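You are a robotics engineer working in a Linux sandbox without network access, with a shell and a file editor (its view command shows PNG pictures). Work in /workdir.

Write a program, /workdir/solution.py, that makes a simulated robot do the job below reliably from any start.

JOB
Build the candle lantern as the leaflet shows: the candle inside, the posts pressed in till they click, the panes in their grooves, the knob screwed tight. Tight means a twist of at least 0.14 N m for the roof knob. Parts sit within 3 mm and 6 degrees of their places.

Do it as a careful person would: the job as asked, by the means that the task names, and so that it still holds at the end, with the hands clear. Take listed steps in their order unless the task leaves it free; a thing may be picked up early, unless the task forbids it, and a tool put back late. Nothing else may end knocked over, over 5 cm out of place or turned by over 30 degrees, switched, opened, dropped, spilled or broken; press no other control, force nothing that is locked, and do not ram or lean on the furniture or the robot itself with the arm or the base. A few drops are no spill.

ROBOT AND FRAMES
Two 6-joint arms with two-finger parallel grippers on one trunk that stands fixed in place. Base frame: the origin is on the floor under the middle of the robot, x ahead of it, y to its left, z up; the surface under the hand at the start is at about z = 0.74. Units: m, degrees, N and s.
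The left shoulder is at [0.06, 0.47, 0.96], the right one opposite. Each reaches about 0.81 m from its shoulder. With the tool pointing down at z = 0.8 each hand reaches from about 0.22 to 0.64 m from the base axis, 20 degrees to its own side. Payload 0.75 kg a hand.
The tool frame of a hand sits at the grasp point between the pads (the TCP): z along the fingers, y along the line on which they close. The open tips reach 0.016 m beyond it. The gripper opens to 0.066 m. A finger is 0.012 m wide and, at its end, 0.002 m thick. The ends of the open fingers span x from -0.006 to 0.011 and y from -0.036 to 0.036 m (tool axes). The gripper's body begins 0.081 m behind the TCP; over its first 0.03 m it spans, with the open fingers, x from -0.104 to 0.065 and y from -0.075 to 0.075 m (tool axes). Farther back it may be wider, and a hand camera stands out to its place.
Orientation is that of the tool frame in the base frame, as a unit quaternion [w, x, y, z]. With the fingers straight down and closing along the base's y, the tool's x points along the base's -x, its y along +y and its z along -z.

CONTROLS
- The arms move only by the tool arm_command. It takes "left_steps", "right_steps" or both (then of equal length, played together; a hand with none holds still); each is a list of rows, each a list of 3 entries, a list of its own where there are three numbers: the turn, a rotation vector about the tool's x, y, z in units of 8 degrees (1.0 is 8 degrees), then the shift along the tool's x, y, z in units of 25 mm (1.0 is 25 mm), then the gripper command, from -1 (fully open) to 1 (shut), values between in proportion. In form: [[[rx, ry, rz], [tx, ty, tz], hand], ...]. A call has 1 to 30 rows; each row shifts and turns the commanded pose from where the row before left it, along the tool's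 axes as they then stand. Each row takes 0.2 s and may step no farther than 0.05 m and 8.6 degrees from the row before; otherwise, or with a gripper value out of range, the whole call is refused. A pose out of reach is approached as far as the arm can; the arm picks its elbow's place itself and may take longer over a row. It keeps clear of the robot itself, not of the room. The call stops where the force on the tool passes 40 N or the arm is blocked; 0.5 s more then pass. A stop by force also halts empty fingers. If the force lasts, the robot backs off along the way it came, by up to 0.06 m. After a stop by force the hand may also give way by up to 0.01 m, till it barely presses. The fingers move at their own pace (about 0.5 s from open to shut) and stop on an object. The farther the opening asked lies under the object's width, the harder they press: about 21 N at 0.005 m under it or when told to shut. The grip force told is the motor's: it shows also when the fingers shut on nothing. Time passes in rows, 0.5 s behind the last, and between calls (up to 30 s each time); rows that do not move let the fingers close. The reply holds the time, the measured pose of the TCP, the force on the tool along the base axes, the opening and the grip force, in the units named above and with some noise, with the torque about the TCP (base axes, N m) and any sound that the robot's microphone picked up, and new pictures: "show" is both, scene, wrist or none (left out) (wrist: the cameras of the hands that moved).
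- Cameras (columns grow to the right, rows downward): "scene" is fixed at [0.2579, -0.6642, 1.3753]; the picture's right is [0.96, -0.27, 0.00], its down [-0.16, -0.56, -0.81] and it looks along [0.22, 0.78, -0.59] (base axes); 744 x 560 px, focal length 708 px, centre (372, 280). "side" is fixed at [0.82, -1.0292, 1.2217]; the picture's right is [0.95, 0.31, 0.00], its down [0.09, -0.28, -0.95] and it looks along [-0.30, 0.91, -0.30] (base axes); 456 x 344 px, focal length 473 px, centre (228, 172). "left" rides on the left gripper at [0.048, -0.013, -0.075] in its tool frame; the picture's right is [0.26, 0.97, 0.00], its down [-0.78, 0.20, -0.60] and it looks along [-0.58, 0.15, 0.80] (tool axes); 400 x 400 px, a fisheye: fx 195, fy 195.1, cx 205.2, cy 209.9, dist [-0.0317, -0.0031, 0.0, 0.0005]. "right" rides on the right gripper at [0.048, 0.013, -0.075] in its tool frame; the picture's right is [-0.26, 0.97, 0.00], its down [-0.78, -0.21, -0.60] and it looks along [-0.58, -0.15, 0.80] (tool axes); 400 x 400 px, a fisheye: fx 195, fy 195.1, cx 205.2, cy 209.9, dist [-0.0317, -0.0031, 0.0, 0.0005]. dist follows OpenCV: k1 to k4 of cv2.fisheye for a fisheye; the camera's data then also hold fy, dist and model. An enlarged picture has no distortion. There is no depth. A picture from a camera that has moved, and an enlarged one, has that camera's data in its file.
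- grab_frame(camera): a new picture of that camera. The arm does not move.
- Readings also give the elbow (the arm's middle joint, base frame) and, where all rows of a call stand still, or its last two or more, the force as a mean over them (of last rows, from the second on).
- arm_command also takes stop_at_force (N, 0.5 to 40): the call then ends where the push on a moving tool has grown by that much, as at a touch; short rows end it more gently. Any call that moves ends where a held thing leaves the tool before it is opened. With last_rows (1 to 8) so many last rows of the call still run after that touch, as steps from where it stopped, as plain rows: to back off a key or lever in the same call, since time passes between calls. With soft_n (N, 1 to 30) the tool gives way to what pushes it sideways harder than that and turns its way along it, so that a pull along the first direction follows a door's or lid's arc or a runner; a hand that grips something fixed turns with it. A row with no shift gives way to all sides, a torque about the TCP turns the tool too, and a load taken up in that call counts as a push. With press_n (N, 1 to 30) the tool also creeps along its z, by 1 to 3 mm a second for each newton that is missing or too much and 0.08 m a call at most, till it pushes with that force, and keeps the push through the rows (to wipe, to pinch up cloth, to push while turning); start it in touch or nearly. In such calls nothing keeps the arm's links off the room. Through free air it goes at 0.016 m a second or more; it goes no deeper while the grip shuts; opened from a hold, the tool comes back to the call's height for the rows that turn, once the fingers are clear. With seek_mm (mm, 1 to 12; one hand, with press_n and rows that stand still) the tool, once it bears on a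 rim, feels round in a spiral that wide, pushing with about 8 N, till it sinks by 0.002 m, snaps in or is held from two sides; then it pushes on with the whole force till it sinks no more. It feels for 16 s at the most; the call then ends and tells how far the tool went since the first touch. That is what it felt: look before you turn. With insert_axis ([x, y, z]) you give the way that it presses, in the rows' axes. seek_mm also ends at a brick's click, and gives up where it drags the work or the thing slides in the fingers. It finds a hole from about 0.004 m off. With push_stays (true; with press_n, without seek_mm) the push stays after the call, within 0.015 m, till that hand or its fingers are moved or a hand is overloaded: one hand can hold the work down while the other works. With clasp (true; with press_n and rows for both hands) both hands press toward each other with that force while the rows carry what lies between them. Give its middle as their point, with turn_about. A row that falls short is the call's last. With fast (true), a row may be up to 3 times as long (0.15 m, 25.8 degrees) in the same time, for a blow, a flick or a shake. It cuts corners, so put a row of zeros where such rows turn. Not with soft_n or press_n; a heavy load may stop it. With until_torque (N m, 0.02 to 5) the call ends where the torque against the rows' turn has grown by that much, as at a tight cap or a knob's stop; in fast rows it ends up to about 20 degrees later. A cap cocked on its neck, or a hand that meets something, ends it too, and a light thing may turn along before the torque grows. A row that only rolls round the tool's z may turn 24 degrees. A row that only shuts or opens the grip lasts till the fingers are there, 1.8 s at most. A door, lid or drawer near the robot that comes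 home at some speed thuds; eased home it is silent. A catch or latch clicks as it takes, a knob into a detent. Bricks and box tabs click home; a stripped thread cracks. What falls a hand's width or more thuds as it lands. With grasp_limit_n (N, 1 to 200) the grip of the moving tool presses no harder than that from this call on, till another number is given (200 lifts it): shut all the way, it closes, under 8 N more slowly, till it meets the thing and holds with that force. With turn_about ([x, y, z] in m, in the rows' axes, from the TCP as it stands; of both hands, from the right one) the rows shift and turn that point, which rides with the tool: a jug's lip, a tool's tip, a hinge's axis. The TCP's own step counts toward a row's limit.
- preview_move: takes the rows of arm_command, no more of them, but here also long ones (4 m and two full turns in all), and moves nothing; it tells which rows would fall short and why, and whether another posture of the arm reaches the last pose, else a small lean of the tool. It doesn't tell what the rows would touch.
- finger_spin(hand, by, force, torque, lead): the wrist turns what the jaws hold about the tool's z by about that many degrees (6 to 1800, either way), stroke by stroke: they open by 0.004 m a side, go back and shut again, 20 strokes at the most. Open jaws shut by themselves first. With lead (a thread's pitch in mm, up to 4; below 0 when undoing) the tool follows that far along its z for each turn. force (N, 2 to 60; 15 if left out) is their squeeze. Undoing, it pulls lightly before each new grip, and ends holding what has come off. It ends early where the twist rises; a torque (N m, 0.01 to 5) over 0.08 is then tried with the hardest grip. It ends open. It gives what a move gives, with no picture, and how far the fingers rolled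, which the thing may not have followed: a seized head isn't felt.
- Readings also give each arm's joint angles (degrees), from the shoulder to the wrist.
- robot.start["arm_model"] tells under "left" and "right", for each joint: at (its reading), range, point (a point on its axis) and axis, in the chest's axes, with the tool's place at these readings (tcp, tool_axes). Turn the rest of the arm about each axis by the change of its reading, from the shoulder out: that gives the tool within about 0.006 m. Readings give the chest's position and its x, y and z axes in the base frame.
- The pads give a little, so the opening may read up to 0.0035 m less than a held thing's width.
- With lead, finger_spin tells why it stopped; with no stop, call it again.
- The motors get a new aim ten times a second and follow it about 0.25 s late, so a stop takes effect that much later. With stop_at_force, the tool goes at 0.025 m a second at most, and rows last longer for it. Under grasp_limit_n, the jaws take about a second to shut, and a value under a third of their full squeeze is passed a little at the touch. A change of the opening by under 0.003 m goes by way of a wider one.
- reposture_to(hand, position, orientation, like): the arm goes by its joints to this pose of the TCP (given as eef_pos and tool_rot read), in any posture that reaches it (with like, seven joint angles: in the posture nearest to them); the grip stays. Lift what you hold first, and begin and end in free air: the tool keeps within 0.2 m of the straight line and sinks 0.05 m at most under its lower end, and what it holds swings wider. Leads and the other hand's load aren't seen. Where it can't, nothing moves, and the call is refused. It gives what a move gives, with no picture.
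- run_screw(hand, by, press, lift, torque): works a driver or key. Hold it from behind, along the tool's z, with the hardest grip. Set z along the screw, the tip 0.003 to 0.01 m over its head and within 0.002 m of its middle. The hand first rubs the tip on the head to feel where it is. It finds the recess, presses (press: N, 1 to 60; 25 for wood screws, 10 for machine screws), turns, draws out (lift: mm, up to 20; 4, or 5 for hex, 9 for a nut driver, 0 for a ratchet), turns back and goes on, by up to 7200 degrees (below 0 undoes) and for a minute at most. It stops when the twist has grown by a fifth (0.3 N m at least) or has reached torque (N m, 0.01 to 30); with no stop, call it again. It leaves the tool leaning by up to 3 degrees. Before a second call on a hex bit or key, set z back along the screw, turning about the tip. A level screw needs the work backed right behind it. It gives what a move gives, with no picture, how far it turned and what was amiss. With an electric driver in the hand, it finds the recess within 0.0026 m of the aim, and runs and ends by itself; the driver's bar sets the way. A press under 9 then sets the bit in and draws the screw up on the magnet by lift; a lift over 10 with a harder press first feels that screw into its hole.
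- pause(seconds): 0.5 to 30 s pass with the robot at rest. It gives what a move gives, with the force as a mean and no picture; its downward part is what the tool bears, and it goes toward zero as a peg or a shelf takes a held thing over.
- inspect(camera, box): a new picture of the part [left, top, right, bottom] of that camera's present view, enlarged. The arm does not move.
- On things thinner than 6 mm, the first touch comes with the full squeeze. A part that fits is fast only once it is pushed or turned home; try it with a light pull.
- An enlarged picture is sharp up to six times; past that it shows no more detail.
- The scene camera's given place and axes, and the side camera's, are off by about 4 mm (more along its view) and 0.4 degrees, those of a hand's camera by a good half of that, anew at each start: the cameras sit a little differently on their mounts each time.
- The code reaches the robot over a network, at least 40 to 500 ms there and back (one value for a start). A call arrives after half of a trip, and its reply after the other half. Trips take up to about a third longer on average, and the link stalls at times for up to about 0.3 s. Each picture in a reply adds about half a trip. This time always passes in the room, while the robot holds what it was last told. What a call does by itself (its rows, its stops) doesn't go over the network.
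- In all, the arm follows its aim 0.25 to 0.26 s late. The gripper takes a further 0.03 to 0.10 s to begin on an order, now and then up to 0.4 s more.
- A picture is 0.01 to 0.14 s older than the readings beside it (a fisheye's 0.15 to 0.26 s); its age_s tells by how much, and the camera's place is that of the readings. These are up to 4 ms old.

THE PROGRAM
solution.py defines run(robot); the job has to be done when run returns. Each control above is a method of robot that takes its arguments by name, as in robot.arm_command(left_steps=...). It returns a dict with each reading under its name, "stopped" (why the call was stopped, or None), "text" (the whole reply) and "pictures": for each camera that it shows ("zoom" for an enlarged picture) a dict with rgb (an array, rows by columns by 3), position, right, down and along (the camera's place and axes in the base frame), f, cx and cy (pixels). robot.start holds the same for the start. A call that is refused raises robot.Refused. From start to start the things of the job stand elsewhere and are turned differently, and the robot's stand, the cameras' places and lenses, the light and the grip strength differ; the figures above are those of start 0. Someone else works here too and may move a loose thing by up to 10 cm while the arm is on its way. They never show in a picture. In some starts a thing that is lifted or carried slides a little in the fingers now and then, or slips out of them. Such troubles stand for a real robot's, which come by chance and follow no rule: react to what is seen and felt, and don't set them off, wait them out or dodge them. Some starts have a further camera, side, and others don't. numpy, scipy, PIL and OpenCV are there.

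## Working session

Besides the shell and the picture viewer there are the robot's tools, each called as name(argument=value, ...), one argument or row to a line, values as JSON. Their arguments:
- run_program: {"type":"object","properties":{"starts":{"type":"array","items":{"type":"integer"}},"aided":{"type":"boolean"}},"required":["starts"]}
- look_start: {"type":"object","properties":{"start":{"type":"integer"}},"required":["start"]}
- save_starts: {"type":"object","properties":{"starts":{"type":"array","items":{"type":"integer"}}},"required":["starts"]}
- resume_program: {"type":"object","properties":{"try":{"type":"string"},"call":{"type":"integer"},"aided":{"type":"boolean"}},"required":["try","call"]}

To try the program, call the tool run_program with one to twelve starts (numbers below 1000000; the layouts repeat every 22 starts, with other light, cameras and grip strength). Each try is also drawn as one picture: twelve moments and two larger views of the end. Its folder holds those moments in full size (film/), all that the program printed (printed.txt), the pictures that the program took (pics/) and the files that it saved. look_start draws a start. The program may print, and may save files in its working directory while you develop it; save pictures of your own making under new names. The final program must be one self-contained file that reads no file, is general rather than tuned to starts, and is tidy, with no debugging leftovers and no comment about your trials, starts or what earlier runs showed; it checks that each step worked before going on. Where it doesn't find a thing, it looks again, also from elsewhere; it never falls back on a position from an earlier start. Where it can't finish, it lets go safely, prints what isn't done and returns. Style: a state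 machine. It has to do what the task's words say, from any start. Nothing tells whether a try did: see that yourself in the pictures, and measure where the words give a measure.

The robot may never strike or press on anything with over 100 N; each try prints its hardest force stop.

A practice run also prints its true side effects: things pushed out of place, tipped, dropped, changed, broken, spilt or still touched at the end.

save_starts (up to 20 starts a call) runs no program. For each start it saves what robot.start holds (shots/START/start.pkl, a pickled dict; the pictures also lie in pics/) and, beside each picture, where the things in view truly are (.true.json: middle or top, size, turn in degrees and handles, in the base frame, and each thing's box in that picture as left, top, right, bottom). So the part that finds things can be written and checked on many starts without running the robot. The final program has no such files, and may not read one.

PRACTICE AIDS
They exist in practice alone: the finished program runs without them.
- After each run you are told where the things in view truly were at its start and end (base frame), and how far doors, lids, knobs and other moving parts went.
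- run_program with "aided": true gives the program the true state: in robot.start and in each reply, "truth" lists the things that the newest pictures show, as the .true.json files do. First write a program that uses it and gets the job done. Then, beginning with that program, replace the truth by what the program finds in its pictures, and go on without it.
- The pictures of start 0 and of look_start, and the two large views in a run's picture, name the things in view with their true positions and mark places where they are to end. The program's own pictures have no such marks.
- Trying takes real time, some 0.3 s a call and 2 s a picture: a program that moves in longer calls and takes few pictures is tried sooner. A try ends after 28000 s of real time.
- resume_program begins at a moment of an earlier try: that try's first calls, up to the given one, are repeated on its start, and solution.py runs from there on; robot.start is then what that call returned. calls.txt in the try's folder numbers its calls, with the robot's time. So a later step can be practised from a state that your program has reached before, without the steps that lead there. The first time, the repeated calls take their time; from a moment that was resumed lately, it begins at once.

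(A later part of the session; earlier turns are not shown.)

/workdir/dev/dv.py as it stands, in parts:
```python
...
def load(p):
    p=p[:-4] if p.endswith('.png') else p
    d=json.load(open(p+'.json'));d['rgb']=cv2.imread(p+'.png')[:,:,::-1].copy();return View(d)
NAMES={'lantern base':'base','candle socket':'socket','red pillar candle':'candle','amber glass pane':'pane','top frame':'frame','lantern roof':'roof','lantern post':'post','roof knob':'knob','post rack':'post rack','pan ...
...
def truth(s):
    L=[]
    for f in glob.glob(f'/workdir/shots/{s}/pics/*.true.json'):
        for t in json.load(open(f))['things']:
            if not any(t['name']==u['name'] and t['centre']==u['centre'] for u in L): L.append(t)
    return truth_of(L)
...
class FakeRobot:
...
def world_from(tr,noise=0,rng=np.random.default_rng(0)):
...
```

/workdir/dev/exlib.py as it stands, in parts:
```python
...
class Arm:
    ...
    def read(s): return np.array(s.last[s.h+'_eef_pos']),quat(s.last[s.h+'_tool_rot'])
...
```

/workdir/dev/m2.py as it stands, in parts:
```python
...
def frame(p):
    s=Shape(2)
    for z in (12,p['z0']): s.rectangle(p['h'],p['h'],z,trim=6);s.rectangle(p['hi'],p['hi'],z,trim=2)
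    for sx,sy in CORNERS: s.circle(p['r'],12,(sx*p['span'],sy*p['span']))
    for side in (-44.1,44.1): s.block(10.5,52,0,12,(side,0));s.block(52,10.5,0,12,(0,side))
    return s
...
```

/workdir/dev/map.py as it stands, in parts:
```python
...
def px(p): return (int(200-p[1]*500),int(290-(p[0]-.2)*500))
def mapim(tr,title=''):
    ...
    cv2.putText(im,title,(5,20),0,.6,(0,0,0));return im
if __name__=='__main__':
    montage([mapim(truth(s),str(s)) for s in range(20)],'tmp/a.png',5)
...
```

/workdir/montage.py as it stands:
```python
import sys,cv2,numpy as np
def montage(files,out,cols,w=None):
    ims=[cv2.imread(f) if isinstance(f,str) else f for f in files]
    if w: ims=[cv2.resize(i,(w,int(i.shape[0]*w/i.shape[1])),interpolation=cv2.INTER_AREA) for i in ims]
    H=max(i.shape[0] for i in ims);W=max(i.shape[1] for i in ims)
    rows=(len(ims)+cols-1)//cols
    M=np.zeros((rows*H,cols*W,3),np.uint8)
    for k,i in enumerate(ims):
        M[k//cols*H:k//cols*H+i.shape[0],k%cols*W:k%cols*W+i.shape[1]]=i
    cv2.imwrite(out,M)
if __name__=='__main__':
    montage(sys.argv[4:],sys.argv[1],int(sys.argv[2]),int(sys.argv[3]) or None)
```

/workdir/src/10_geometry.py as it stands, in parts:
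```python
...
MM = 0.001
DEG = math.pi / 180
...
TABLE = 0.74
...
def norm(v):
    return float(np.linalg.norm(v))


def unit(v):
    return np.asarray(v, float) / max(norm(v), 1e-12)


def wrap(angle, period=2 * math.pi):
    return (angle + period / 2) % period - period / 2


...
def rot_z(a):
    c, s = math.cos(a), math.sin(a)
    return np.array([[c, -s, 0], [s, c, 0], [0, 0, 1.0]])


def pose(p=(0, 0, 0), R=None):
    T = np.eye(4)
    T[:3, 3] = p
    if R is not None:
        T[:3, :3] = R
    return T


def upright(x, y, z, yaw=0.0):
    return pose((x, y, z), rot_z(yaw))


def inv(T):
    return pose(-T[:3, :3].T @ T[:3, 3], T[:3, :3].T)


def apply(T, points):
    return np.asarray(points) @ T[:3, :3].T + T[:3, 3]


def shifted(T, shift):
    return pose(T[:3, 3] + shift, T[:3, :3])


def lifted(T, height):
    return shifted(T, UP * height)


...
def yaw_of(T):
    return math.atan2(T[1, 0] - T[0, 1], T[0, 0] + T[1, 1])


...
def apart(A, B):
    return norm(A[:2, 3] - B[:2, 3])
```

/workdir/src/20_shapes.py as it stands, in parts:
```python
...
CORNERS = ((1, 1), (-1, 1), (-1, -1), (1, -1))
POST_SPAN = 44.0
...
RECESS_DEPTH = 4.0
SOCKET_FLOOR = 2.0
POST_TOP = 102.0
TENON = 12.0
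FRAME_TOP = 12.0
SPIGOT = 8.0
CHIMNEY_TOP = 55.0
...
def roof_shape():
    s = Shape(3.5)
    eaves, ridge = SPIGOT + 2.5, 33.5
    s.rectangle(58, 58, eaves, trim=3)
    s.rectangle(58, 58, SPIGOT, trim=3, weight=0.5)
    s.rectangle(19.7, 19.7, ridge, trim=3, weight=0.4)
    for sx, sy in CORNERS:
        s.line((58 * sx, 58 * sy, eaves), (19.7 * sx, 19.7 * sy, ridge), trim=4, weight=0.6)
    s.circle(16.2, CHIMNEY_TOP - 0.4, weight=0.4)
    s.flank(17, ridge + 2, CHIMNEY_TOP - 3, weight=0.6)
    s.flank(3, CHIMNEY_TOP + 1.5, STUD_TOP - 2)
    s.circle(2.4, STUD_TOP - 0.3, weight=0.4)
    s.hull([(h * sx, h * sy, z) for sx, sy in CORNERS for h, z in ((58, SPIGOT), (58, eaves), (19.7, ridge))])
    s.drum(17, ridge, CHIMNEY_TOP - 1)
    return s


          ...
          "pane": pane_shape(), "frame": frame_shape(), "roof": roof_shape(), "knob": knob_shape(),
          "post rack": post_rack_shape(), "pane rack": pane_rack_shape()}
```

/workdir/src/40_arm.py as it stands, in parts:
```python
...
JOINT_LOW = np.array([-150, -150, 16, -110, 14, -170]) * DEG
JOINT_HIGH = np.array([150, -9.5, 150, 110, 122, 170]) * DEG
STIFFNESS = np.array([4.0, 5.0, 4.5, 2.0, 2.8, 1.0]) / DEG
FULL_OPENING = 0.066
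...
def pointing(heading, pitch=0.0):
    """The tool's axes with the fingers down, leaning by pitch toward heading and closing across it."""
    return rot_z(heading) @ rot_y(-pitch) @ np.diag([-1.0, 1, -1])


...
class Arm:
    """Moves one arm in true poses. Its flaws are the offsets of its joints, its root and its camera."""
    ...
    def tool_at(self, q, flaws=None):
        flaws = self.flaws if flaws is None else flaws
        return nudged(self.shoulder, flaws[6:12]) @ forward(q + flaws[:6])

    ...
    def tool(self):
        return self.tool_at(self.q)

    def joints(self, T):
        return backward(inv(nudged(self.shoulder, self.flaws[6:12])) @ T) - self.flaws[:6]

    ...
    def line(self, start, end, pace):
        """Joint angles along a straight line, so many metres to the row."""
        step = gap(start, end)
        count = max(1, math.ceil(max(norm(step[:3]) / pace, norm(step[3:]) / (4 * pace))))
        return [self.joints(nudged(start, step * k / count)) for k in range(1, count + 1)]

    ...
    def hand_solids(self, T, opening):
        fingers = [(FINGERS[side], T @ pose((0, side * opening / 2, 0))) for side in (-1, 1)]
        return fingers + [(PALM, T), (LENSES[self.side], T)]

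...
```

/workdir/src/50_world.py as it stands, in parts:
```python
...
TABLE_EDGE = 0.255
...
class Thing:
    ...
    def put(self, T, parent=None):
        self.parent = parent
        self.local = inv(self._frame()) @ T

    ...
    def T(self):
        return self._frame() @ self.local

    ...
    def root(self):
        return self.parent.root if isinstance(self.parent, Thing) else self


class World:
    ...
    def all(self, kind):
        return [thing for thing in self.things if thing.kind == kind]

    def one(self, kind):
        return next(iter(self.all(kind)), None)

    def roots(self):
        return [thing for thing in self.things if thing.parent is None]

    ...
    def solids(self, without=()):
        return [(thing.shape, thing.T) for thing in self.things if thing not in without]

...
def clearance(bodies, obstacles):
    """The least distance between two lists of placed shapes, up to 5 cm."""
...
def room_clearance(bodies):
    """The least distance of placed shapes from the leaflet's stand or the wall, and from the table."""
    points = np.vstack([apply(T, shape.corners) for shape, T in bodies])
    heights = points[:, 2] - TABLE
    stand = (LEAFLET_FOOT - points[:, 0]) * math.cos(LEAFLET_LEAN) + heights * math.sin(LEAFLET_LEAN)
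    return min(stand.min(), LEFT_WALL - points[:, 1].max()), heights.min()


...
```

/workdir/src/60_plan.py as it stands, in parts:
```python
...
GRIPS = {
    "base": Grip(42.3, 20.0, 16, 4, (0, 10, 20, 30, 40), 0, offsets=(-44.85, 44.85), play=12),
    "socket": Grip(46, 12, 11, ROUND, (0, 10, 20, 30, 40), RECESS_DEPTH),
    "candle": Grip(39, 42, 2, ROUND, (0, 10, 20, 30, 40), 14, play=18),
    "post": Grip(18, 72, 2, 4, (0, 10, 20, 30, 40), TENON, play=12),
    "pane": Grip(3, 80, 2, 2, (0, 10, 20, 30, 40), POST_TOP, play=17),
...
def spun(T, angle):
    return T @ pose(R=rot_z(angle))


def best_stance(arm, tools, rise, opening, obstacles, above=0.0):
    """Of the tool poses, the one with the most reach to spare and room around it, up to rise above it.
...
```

```bash
cd /workdir && cat > dev/t.py <<'E'
exec(open('/workdir/dev/dv.py').read())
import time
for s in range(20):
    r=FakeRobot(s);arms=[Arm(r,'left'),Arm(r,'right')];W=world_from(truth(s));out=[]
    for t in W.things:
        if t.kind not in GRIPS: continue
        g=GRIPS[t.kind];best=(0,'-',0)
        obs=W.solids([t]+([t.parent] if t.parent else []))
        for a in arms:
            for p in np.arange(0,61,10)*DEG:
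                for o in g.offsets:
                    b=best_stance(a,[t.T@spun(np.eye(4),an)@g.tool(p,o) for an in (g.turns if t.kind!='roof' else np.arange(18)*20*DEG)],0.03,g.opening,obs,best[0]/(1-.5*p))
                    if b: best=(b[0]*(1-.5*p),a.name[0],round(p/DEG))
        if best[0]<0.6: out.append(f"{t.kind} {best[0]:.2f}{best[1]}{best[2]}")
    print(s,out)
E
python3 dev/t.py
```

```text
0 ['knob 0.05l40', 'pane 0.52l10', 'pane 0.13l40']
1 ['knob 0.00-0']
2 ['knob 0.01l50', 'pane 0.58l10', 'pane 0.28l30']
3 ['knob 0.05l40']
4 ['knob 0.00-0', 'pane 0.46l20']
5 ['pane 0.00-0']
6 ['pane 0.19l30', 'pane 0.00-0']
7 ['roof 0.50r30', 'knob 0.00-0', 'pane 0.18l40', 'pane 0.00-0']
8 ['candle 0.36r40', 'pane 0.00-0']
9 ['base 0.35r40', 'pane 0.20l30']
10 ['base 0.52l30', 'pane 0.00-0']
11 ['knob 0.04l40', 'pane 0.45l10']
12 ['knob 0.03l40']
13 []
14 ['knob 0.00-0', 'pane 0.52l20', 'pane 0.24l30']
15 ['roof 0.58r30', 'pane 0.36l20', 'pane 0.00-0', 'pane 0.00-0']
16 ['base 0.53l30', 'knob 0.52l30']
17 ['knob 0.00-0']
18 ['pane 0.00-0']
19 ['base 0.59l30']
```

```bash
cd /workdir && cat > dev/t.py <<'E'
exec(open('/workdir/dev/dv.py').read())
from collections import defaultdict
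D=defaultdict(list)
for s in range(20):
    L={(t['name'],tuple(t['centre'])):t for f in glob.glob(f'shots/{s}/pics/*.true.json') for t in json.load(open(f))['things'] if t['name'] not in NAMES}
    for (n,c),t in L.items(): D[n].append((s,c,t['size'],t['yaw']))
for n,l in D.items():
    print(n,len(l)); 
    for r in l[:4]: print('   ',r)
montage([f'shots/{s}/pics/000_scene.png' for s in range(20)],'tmp/a.png',5,400)
E
python3 dev/t.py
```

```text
(no output)
```

View /workdir/tmp/a.png

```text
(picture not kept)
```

```bash
cd /workdir && cat > src/60_plan.py <<'E'


# ---------------------------------------------------------------- grasps and paths

class Grip:
    """How a part is held and set in (mm, degrees, N).

    width: across the pads; height: of the pinch on the part; depth: of the pinch along the fingers from the TCP;
    folds: the part's symmetry about its axis; sink: how far it slides into its seat, under that push;
    sides: where else than in the middle it is pinched; twists: how the pads may be turned against its faces.
    """

    def __init__(self, width, height, depth, folds, sink, push, play, sides=(0,), twists=(0,), steepest=40):
        self.width, self.height, self.depth, self.sink = width * MM, height * MM, depth * MM, sink * MM
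        self.push = push
        self.turns = np.arange(folds) * 2 * math.pi / folds
        self.pitches = np.arange(0, steepest + 1, 10) * DEG
        self.ways = [pose((0, side * MM, 0), rot_z(twist * DEG)) for side in sides for twist in twists]
        self.opening = min(FULL_OPENING, self.width + play * MM)

    def tool(self, pitch, way):
        """The tool's pose in the part's frame."""
        corner = max(0.0, self.depth - 0.009) * math.sin(pitch)
        reach = self.depth + max(0.0, pitch - 40 * DEG) * 0.015
        return way @ pose((0, 0, self.height + corner), pointing(0, pitch)) @ pose((0, 0, -reach))


ROUND = 18
GRIPS = {
    "base": Grip(42.3, 20.5, 16, 4, sink=0, push=0, play=12, sides=(-44.85, 44.85)),
    "socket": Grip(46, 12.5, 12, ROUND, sink=RECESS_DEPTH, push=6, play=14),
    "candle": Grip(39, 42, 2, ROUND, sink=13, push=6, play=18),
    "post": Grip(18, 72, 2, 4, sink=TENON, push=14, play=12),
    "pane": Grip(3, 84, 2, 2, sink=POST_TOP, push=4, play=15),
    "frame": Grip(22, 7.5, 11, 4, sink=9, push=8, play=14, sides=(-44, 44)),
    "roof": Grip(34, 46, 8, 4, sink=SPIGOT, push=6, play=18, twists=(0, 45)),
    "knob": Grip(26.6, 14.5, 8, ROUND, sink=9, push=4, play=16, steepest=50),
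}


class Carry:
    """A planned move of a part: the arm, the tool's pose in the part's frame, and where the part is to go."""

    def __init__(self, merit, arm, grasp, goal):
        self.merit, self.arm, self.grasp, self.goal = merit, arm, grasp, goal


def spun(T, angle):
    return T @ pose(R=rot_z(angle))


def best_stance(arm, tools, rise, opening, obstacles, above=0.0):
    """Of the tool poses, the one with the most reach to spare and room around it, up to rise above it.

    Returns its merit, from 0 to 1, and its number, or None if none has a merit above the given one.
    """
    ranked = []
    for k, T in enumerate(tools):
        slack = min(arm.slack(T), arm.slack(lifted(T, rise)))
        if slack > 0:
            sideways = abs(arm.joints(T)[5]) / math.pi
            ranked.append((min(1.0, 0.3 + slack / (28 * DEG)) * (1 - 0.25 * sideways ** 2), k))
    best = None
    for ease, k in sorted(ranked, reverse=True):
        room = 1.0
        for height in (0.0, 0.025, 0.06):
            if ease * room > above:
                hand = arm.hand_solids(lifted(tools[k], height), opening)
                room = min(room, (clearance(hand[:2], obstacles) + 0.001) / 0.012,
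                           (min(clearance(hand[2:], obstacles), *room_clearance(hand[2:])) - 0.003) / 0.016)
        if ease * room > above:
            above, best = ease * room, (ease * room, k)
    return best


def plan_carry(world, arms, thing, goals, sink=0.0, pitches=None, beside=()):
    """The best way to take the thing to one of the goals; beside are things that the fingers may come near."""
    grip = GRIPS[thing.kind]
    obstacles = world.solids([thing, *beside])
    best = None
    for pitch in grip.pitches if pitches is None else pitches:
        liking = 1 - 0.5 * pitch
        for arm in arms:
            for way in grip.ways:
                tool = grip.tool(pitch, way)
                grasps = [spun(np.eye(4), angle) @ tool for angle in grip.turns]
                floor = (best.merit if best else 0.03) / liking
                take = best_stance(arm, [thing.T @ grasp for grasp in grasps], 0.03, grip.opening, obstacles, floor)
                if take is None:
                    continue
                turns = grip.turns[[take[1]]] if thing.kind == "base" else grip.turns
                ends = [spun(goal, angle) for goal in goals for angle in turns]
                leave = best_stance(arm, [end @ tool for end in ends], sink + 0.02, grip.opening, obstacles, floor)
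                if leave is not None:
                    best = Carry(min(take[0], leave[0]) * liking, arm, grasps[take[1]],
                                 spun(ends[leave[1]], -grip.turns[take[1]]))
    return best


def within_reach(arm, T):
    """T, drawn toward the shoulder as far as the arm needs."""
    for _ in range(60):
        q = arm.joints(T)
        if q[2] > JOINT_LOW[2] and q[1] < JOINT_HIGH[1]:
            break
        T = shifted(T, unit((arm.shoulder[:3, 3] - T[:3, 3]) * (1, 1, 0)) * 0.004)
    return T


def plan_path(world, arm, goal, pace):
    """Joint angles that lead up, over and down to goal, no higher than the things in the way demand."""
    start = arm.tool
    held = [thing for thing in world.things if thing.root.parent is arm]
    obstacles = world.solids(held)

    def room(T):
        bodies = arm.hand_solids(T, arm.asked if not held else arm.opening)
        bodies += [(thing.shape, T @ inv(start) @ thing.T) for thing in held]
        return min(clearance(bodies, obstacles), *room_clearance(bodies))

    needed = min(0.03, 0.9 * max(room(start), 0.01), 0.9 * max(room(goal), 0.01))
    best = None
    for height in np.arange(min(start[2, 3], goal[2, 3]), 1.13, 0.025):
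        up, down = (within_reach(arm, lifted(T, max(0.0, height - T[2, 3]))) for T in (start, goal))
        first, last = arm.joints(up), arm.joints(down)
        count = 1 + int(max(norm(up[:3, 3] - down[:3, 3]) / pace, np.abs(last - first).max() / (4 * pace)))
        shares = (1 - np.cos(np.linspace(0, math.pi, count + 3)[1:])) / 4 + np.linspace(0, 0.5, count + 3)[1:]
        over = [first + (last - first) * share for share in shares]
        spare = 1.0
        for q, share in zip(over, shares):
            far = min(share, 1 - share) * norm(up[:3, 3] - down[:3, 3])
            spare = min(spare, room(arm.tool_at(q)) - min(0.03, needed + 0.3 * far))
            if spare < (best[0] if best else -1.0):
                break
        else:
            best = (spare, arm.line(start, up, pace) + over + arm.line(down, goal, 0.6 * pace))
            if spare >= 0:
                break
    return best[1] if best else arm.line(start, goal, 0.6 * pace)


# ---------------------------------------------------------------- laying out the work

SHOULDERS = np.array([[0.06, 0.47], [0.06, -0.47]])
MOVABLE = {"socket": 1.0, "candle": 1.2, "knob": 0.7, "frame": 1.6, "roof": 3.0}


def place_of(T):
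    return np.array([T[0, 3], T[1, 3], yaw_of(T)])


def footprint(thing):
    return apply(thing.T, np.vstack([thing.shape.points[::3], thing.shape.corners]))[:, :2]


def gaps(places, shape, points):
    """How near the nearest of the points comes to the shape's outer box at each place (x, y, yaw)."""
    x, y = (points[:, k] - places[..., k, None] for k in (0, 1))
    c, s = np.cos(places[..., 2, None]), np.sin(places[..., 2, None])
    hx, hy, _ = shape.corners.max(0)
    return np.hypot(np.maximum(np.abs(c * x + s * y) - hx, 0), np.maximum(np.abs(c * y - s * x) - hy, 0)).min(-1)


def wrist_distance(centres, yaws):
    """How far from the left shoulder the wrist is when a pane that stands so is held with a fair lean."""
    lean = 0.1 * np.stack([np.cos(yaws), np.sin(yaws)], axis=-1)
    return np.minimum(*(np.linalg.norm(centres + side * lean - SHOULDERS[0], axis=-1) for side in (-1, 1)))


def site_spare(places):
    """The reach that the arms have to spare, at the least, for building with the base at each place."""
    xy, yaw = places[..., :2], places[..., 2]
    left, right = (np.linalg.norm(xy - shoulder, axis=-1) for shoulder in SHOULDERS)
    spare = [0.551 - np.minimum(left, right), 0.695 - right,
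             xy[..., 0] - 0.06 * (np.abs(np.cos(yaw)) + np.abs(np.sin(yaw))) - TABLE_EDGE + 0.02]
    for a in yaw + np.arange(4).reshape(-1, *[1] * yaw.ndim) * math.pi / 2:
        spare.append(0.57 - wrist_distance(xy + POST_SPAN * MM * np.stack([np.sin(a), -np.cos(a)], axis=-1), a))
    return np.min(spare, axis=0)


def ways_to(start, ends, bows):
    """Places along bowed ways from start to each of the ends."""
    share = np.linspace(0, 1, 9)[:, None, None]
    across = (ends - start)[:, [1, 0, 2]] * (1, -1, 0) * bows[:, None]
    return (start + (ends - start) * share + across * 4 * share * (1 - share)).transpose(1, 0, 2)


def in_the_way(ways, shape, thing, room):
    """Which of the ways come too near the thing, or end with less than that room beside it."""
    near = gaps(ways, shape, footprint(thing))
    return (near.min(1) < np.minimum(0.012, near[:, 0] - 0.002)) | (near[:, -1] < room)


def plan_sites(world):
    """Ways to sites for the base, the best first, each with the parts that have to be put aside for it."""
    base = world.one("base")
    start = place_of(base.T)
    grid = np.array(np.meshgrid(np.arange(0.31, 0.48, 0.01), np.arange(-0.09, 0.16, 0.01),
                                start[2] + np.arange(-45, 46, 9) * DEG, np.arange(-0.3, 0.31, 0.15))).reshape(4, -1).T
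    grid = grid[site_spare(grid[:, :3]) > 0.012]
    ends, bows = grid[:, :3], grid[:, 3]
    ways = ways_to(start, ends, bows)
    costs = (np.maximum(0.028 - site_spare(ends), 0) / 0.016 + np.abs(bows)
             + 3 * np.linalg.norm((ends - start) * (1, 1, 0.1), axis=1))
    blocked = {}
    for thing in world.roots():
        if thing is not base:
            blocked[thing] = in_the_way(ways, base.shape, thing, 0.018)
            costs += blocked[thing] * MOVABLE.get(thing.kind, 100)
            costs += np.maximum(0.04 - gaps(ends, base.shape, footprint(thing)), 0) * 15 * ~blocked[thing]
    return [(ways[k], [thing for thing in blocked if blocked[thing][k]]) for k in np.argsort(costs)[:40]
            if costs[k] < 100]


def rack_spare(rack, panes, places):
    """The reach that the left arm has to spare for the farthest of the panes with their rack at each place."""
    across = np.stack([-np.sin(places[..., 2]), np.cos(places[..., 2])], axis=-1)
    return np.min([0.588 - wrist_distance(places[..., :2] + across * (inv(rack.T) @ pane.T)[1, 3], places[..., 2])
                   for pane in panes], axis=0)


def plan_rack_way(world, rack, panes, home):
    """A short way on which to draw the rack nearer, so that it stays close to its home place."""
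    start = place_of(rack.T)
    steps = np.arange(-0.036, 0.037, 0.004)
    moves = np.array(np.meshgrid(steps, steps, np.arange(-22, 23, 2) * DEG)).reshape(3, -1).T
    moves = moves[np.hypot(moves[:, 0], moves[:, 1]) < 0.037]
    ends = home + moves
    ends[:, 2] = start[2] + wrap(ends[:, 2] - start[2])
    ways = ways_to(start, ends, np.zeros(len(ends)))
    costs = (np.maximum(0.02 - rack_spare(rack, panes, ends), 0) / 0.003
             + np.square(moves / (0.036, 0.036, 22 * DEG)).sum(1))
    blocked = {}
    for thing in world.roots():
        if thing is not rack:
            blocked[thing] = in_the_way(ways, rack.shape, thing, 0.004)
            costs += blocked[thing] * MOVABLE.get(thing.kind, 100)
    best = costs.argmin()
    return ways[best], [thing for thing in blocked if blocked[thing][best]]


def free_spots(world, thing, kept=()):
    """Poses on bare table with finger room for the thing, off the kept ways (shape, places) of others."""
    half = thing.shape.corners[:, :2].max()
    places = np.array(np.meshgrid(np.arange(TABLE_EDGE + 0.012 + half, 0.64, 0.02), np.arange(half - 0.26, 0.45, 0.02),
                                  [yaw_of(thing.T)])).reshape(3, -1).T
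    taken = [footprint(other) for other in world.roots() if other is not thing]
    taken += [apply(upright(x, y, TABLE, yaw), shape.points[::3])[:, :2] for shape, way in kept for x, y, yaw in way]
    inside = [place_of(other.T)[None, :2] for other in world.roots() if other is not thing]
    room = gaps(places, thing.shape, np.vstack(taken + inside))
    for other in world.roots():
        if other is not thing:
            room[gaps(place_of(other.T), other.shape, places[:, None, :2].transpose(1, 0, 2)[0]) < 0] = 0
    return [upright(x, y, TABLE, yaw) for x, y, yaw in places[room > 0.025]]
E
python3 - <<'E'
s=open('/workdir/src/60_plan.py').read()
i=s.index("def gaps("); j=s.index("def wrist_distance")
s=s[:i]+'''def box_distances(places, shape, points):
    """How far each of the points lies from the shape's outer box at each place (x, y, yaw)."""
    x, y = (points[:, k] - places[..., k, None] for k in (0, 1))
    c, s = np.cos(places[..., 2, None]), np.sin(places[..., 2, None])
    hx, hy, _ = shape.corners.max(0)
    return np.hypot(np.maximum(np.abs(c * x + s * y) - hx, 0), np.maximum(np.abs(c * y - s * x) - hy, 0))


def gaps(places, shape, thing):
    return box_distances(places, shape, footprint(thing)).min(-1)


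'''+s[j:]
s=s.replace("near = gaps(ways, shape, footprint(thing))","near = gaps(ways, shape, thing)").replace("gaps(ends, base.shape, footprint(thing))","gaps(ends, base.shape, thing)")
i=s.index("def free_spots")
s=s[:i]+'''def free_spots(world, thing, kept=()):
    """Poses on bare table with finger room for the thing, off the ways (shape, places) kept for others."""
    half = thing.shape.corners[:, :2].max()
    places = np.array(np.meshgrid(np.arange(TABLE_EDGE + 0.012 + half, 0.64, 0.02), np.arange(half - 0.26, 0.45, 0.02),
                                  [yaw_of(thing.T)])).reshape(3, -1).T
    others = [other for other in world.roots() if other is not thing]
    free = np.all([gaps(places, thing.shape, other) > 0.02 for other in others], axis=0)
    for shape, way in list(kept) + [(other.shape, place_of(other.T)[None]) for other in others]:
        free &= box_distances(way, shape, places).min(0) > half + 0.03
    return [upright(x, y, TABLE, yaw) for x, y, yaw in places[free]]


def plan_relay(world, arms, thing, detour, kept=()):
    """A carry to the free spot for which detour and the length of the way are least."""
    spots = sorted(free_spots(world, thing, kept), key=lambda T: detour(T) + apart(T, thing.T))
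    best = None
    for first in range(0, min(len(spots), 60), 6):
        carry = plan_carry(world, arms, thing, spots[first:first + 6])
        if carry and (best is None or carry.merit > best.merit + 0.05):
            best = carry
        if best and best.merit > 0.5 - first / 60:
            break
    return best
'''
open('/workdir/src/60_plan.py','w').write(s)
s=open('/workdir/src/20_shapes.py').read()
s=s.replace("SOCKET_FLOOR = 2.0","SOCKET_FLOOR = 3.0").replace("SPIGOT = 8.0","SPIGOT = 7.0").replace("eaves, ridge = SPIGOT + 2.5, 33.5","eaves, ridge = SPIGOT + 3.5, 33.5")
open('/workdir/src/20_shapes.py','w').write(s)
s=open('/workdir/src/40_arm.py').read()
s=s.replace("[150, -9.5, 150, 110, 122, 170]","[150, -9.2, 150, 110, 122, 170]")
open('/workdir/src/40_arm.py','w').write(s)
E
cat > dev/p1.py <<'E'
exec(open('/workdir/dev/map.py').read().split("if __name__")[0])
import time
ims=[]
def tr_of(W):
    d={}
    for t in W.things: d.setdefault(t.kind,[]).append(t.T)
    return d
for s in range(20):
    r=FakeRobot(s);arms=[Arm(r,'left'),Arm(r,'right')];W=world_from(truth(s));base=W.one('base');t0=time.time();log=[]
    rack=W.one('pane rack');panes=W.all('pane');paths=[]
    def aside(things,kept):
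        for t in things:
            near=lambda T:3*max(0,min(apart(T,a.shoulder) for a in arms)-.56)
            c=plan_relay(W,arms,t,near,kept);log.append(f"aside {t.kind} "+(f"{c.merit:.2f}{c.arm.name[0]}" if c else "NONE"))
            if c: paths.append(np.array([t.T[:2,3],c.goal[:2,3]]));t.put(c.goal)
    sp=site_spare(place_of(base.T))
    if sp<0.004:
        for way,bl in plan_sites(W):
            c=plan_carry(W,arms,base,[upright(*way[-1,:2],TABLE,way[-1,2])],beside=bl)
            if c and c.merit>.2: break
        log.append(f"site {np.round(way[-1,:2],2)} turn {(way[-1,2]-way[0,2])/DEG:.0f} spare {site_spare(way[-1])*1000:.0f} {c.merit:.2f}{c.arm.name[0]}");aside(bl,[(base.shape,way)]);base.put(c.goal);paths.append(way[:,:2])
    else: log.append(f"stay {sp*1000:.0f}")
    sp=rack_spare(rack,panes,place_of(rack.T))
    if sp<0.004:
        way,bl=plan_rack_way(W,rack,panes,place_of(rack.T));log.append(f"rack {sp*1000:.0f}->{rack_spare(rack,panes,way[-1])*1000:.0f} {np.round((way[-1]-way[0])/(MM,MM,DEG))}");aside(bl,[(rack.shape,way)]);rack.put(upright(*way[-1,:2],TABLE,way[-1,2]))
    im=mapim(tr_of(W),str(s))
    for p in paths: cv2.polylines(im,[np.array([px(q) for q in p])],False,(255,0,0),2)
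    ims.append(im);ms=[]
    S=[('socket',upright(0,0,.02)),('candle',upright(0,0,.023))]+sorted([('post',upright(.044*a,.044*b,.024)) for a,b in CORNERS],key=lambda s:-apart(base.T@s[1],arms[0].shoulder))+sorted([('pane',spun(np.eye(4),k*math.pi/2)@upright(0,.044,.024)) for k in range(4)],key=lambda s:-apart(base.T@s[1],arms[0].shoulder))+[('frame',upright(0,0,.126)),('roof',upright(0,0,.131))]
    for k,l in S:
        t=min([t for t in W.all(k) if t.parent is not base],key=lambda t:apart(t.T,arms[0].shoulder))
        bs={'socket':[base],'candle':[base]+W.all('socket'),'frame':W.all('post')+W.all('pane'),'roof':W.all('frame')}.get(k,[])
        c=plan_carry(W,arms,t,[base.T@l],GRIPS[k].sink,beside=[b for b in bs if b.root is base]);ms.append(f"{c.merit:.2f}"[1:]+c.arm.name[0] if c else k+'!');t.put(base.T@l,base)
    t=W.one('knob');fin=[a for a in arms if apart(base.T,a.shoulder)<.551]
    for hop in range(4):
        c=plan_carry(W,fin,t,[base.T@upright(0,0,.186)],.009,[0.],W.all('roof'))
        if c and c.merit>.2: ms.append(f"K{c.merit:.2f}{c.arm.name[0]}");break
        c=plan_relay(W,arms,t,lambda T:5*max(0,min(apart(T,a.shoulder) for a in fin)-.55)+2*max(0,.15-apart(T,base.T)))
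        if not c: ms.append('knob!');break
        ms.append(f"hop{c.merit:.2f}{c.arm.name[0]}{np.round(c.goal[:2,3],2)}");t.put(c.goal)
    print(s,'; '.join(log),'|',' '.join(ms),f"{time.time()-t0:.0f}s",flush=True)
montage(ims,'tmp/a.png',5)
E
python3 dev/p1.py
```

```text
0 site [0.37 0.05] turn -18 spare 29 0.89l; aside candle 0.95l; rack -14->21 [-16.  -0.  10.] | .81l .96l .90l .99l .99l .99l .89l .89l .84l .43l .90r .59r hop0.49l[0.56 0.29] K1.00l 2s
1 site [0.34 0.03] turn 9 spare 29 0.67l; aside socket 0.92r | .87r .90r .90l .99l .99l .99l .64l .90l .98l .88l .99r .72r hop0.08r[0.5  0.07] K0.40l 2s
2 site [0.38 0.06] turn 36 spare 31 0.96l | .79l .74r .91l .99l .99l .00l .67l .89l .60l pane! .80r .71r hop0.14l[0.46 0.21] K1.00l 1s
3 site [0.37 0.05] turn 9 spare 29 0.83l; aside socket 0.88r | .76r .80l .90l .99l .99l .99l .80l .88l .97l .80l .90r .63r hop0.34l[0.58 0.35] K0.98l 1s
4 stay 41 | .63r .79r .89l .99l .99l .99l .88l .96l .92l .43l .89r .80r hop0.41l[0.58 0.31] K0.91l 0s
5 site [0.44 0.09] turn 36 spare 14 0.81l; rack -20->20 [-16.   8.  12.] | .74l .68l .88l .93l .99l .99l .21l .88l .94l .47l .68r .40r K0.53l 2s
6 site [ 0.34 -0.03] turn 0 spare 25 0.73l; aside socket 0.72r; aside candle 1.00r; aside frame 0.23l; rack -44->20 [-20.   4.  22.] | .00r .00r .62l .89l .90l .99l .18l .23l .77l .43l .99l .70r K0.75r 3s
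7 site [ 0.34 -0.03] turn -18 spare 24 0.94r; aside socket 0.91r; rack -44->20 [-24.   4.  20.] | .91r .00r .62l .90l .90l .99l .17l .24l .66l .43l .99r .50r knob! 3s
8 stay 13; rack -10->20 [-12.   4.  10.] | .68r .37r .77l .99l .99l .99l .64l .77l .96l .63l .80r .71r hop0.71r[ 0.3  -0.05] K0.68l 1s
9 site [ 0.33 -0.03] turn 0 spare 23 0.29l; aside socket 0.75r; aside frame NONE; aside roof 0.73r; rack -3->20 [-8. -0.  8.] | .00r .88l .68l .89l .92l .99l .18l .35l .87l .43l .99r .73r K1.00r 3s
10 site [0.35 0.04] turn 9 spare 32 0.32l; aside socket 0.72l; aside candle 0.97l; aside frame 0.99r; rack -33->20 [-24.   4.  16.] | .72l .70l .89l .99l .99l .99l .79l .89l .96l .55l .98r .66r hop0.84r[ 0.28 -0.09] hop0.85r[ 0.28 -0.09] hop0.85r[ 0.28 -0.09] hop0.85r[ 0.28 -0.09] 3s
11 site [0.41 0.08] turn 0 spare 27 0.72l; rack 2->20 [-8. -0.  6.] | .00l .79l .91l .99l .99l .00l .59l .86l .96l .71l .67r .71r hop0.34l[0.58 0.33] K0.95l 2s
12 site [0.41 0.09] turn -27 spare 34 0.57r | .53r .91l .90l .99l .99l .99l .77l .96l .96l .73l .67r .66r hop0.39l[0.58 0.33] K0.95l 1s
13 site [0.41 0.08] turn 9 spare 27 0.90l; aside knob 1.00l | .91l .66r .89l .99l .99l .99l .59l .88l .97l .97l .69r .73r hop0.66l[0.28 0.01] K0.96l 2s
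14 site [0.35 0.04] turn -18 spare 32 0.78l; aside candle 0.80r; rack -0->21 [-8.  4.  6.] | .84r .90r .90l .99l .98l .99l .89l .90l .73l .42l .97r .76r hop0.15l[0.58 0.31] K0.91l 3s
15 site [0.33 0.02] turn 0 spare 26 0.74l; aside candle 1.00l; rack -66->-7 [-8. 36. 20.] | .91r .00l .89l .99l .99l .98l .81l .81l .43l pane! .97r .59r hop0.50l[0.32 0.15] K0.36l 3s
16 site [ 0.33 -0.03] turn 27 spare 23 0.55l; aside socket 0.87r; aside frame NONE; aside roof 0.72r | .00r .00r .66l .90l .91l .99l .20l .33l .92l .79l .00r .73r knob! 3s
17 site [0.42 0.09] turn 27 spare 28 0.89l | .00l .91l .89l .99l .99l .99l .60l .90l .90l .68l .65r .57r hop0.45l[0.54 0.33] K1.00l 2s
18 site [0.42 0.09] turn -9 spare 28 0.73l; rack -20->20 [-12.  16. -12.] | .00l .58r .90l .99l .99l .99l .74l .87l .96l .67l .68r .59r K0.97l 2s
19 site [ 0.33 -0.04] turn -18 spare 17 0.54l; aside frame 0.21l; aside roof 0.54r; aside knob 0.84r | .00r .91r .61l .90l .90l .99l pane! .22l .90l .89l .98l .54r K0.99r 2s
```

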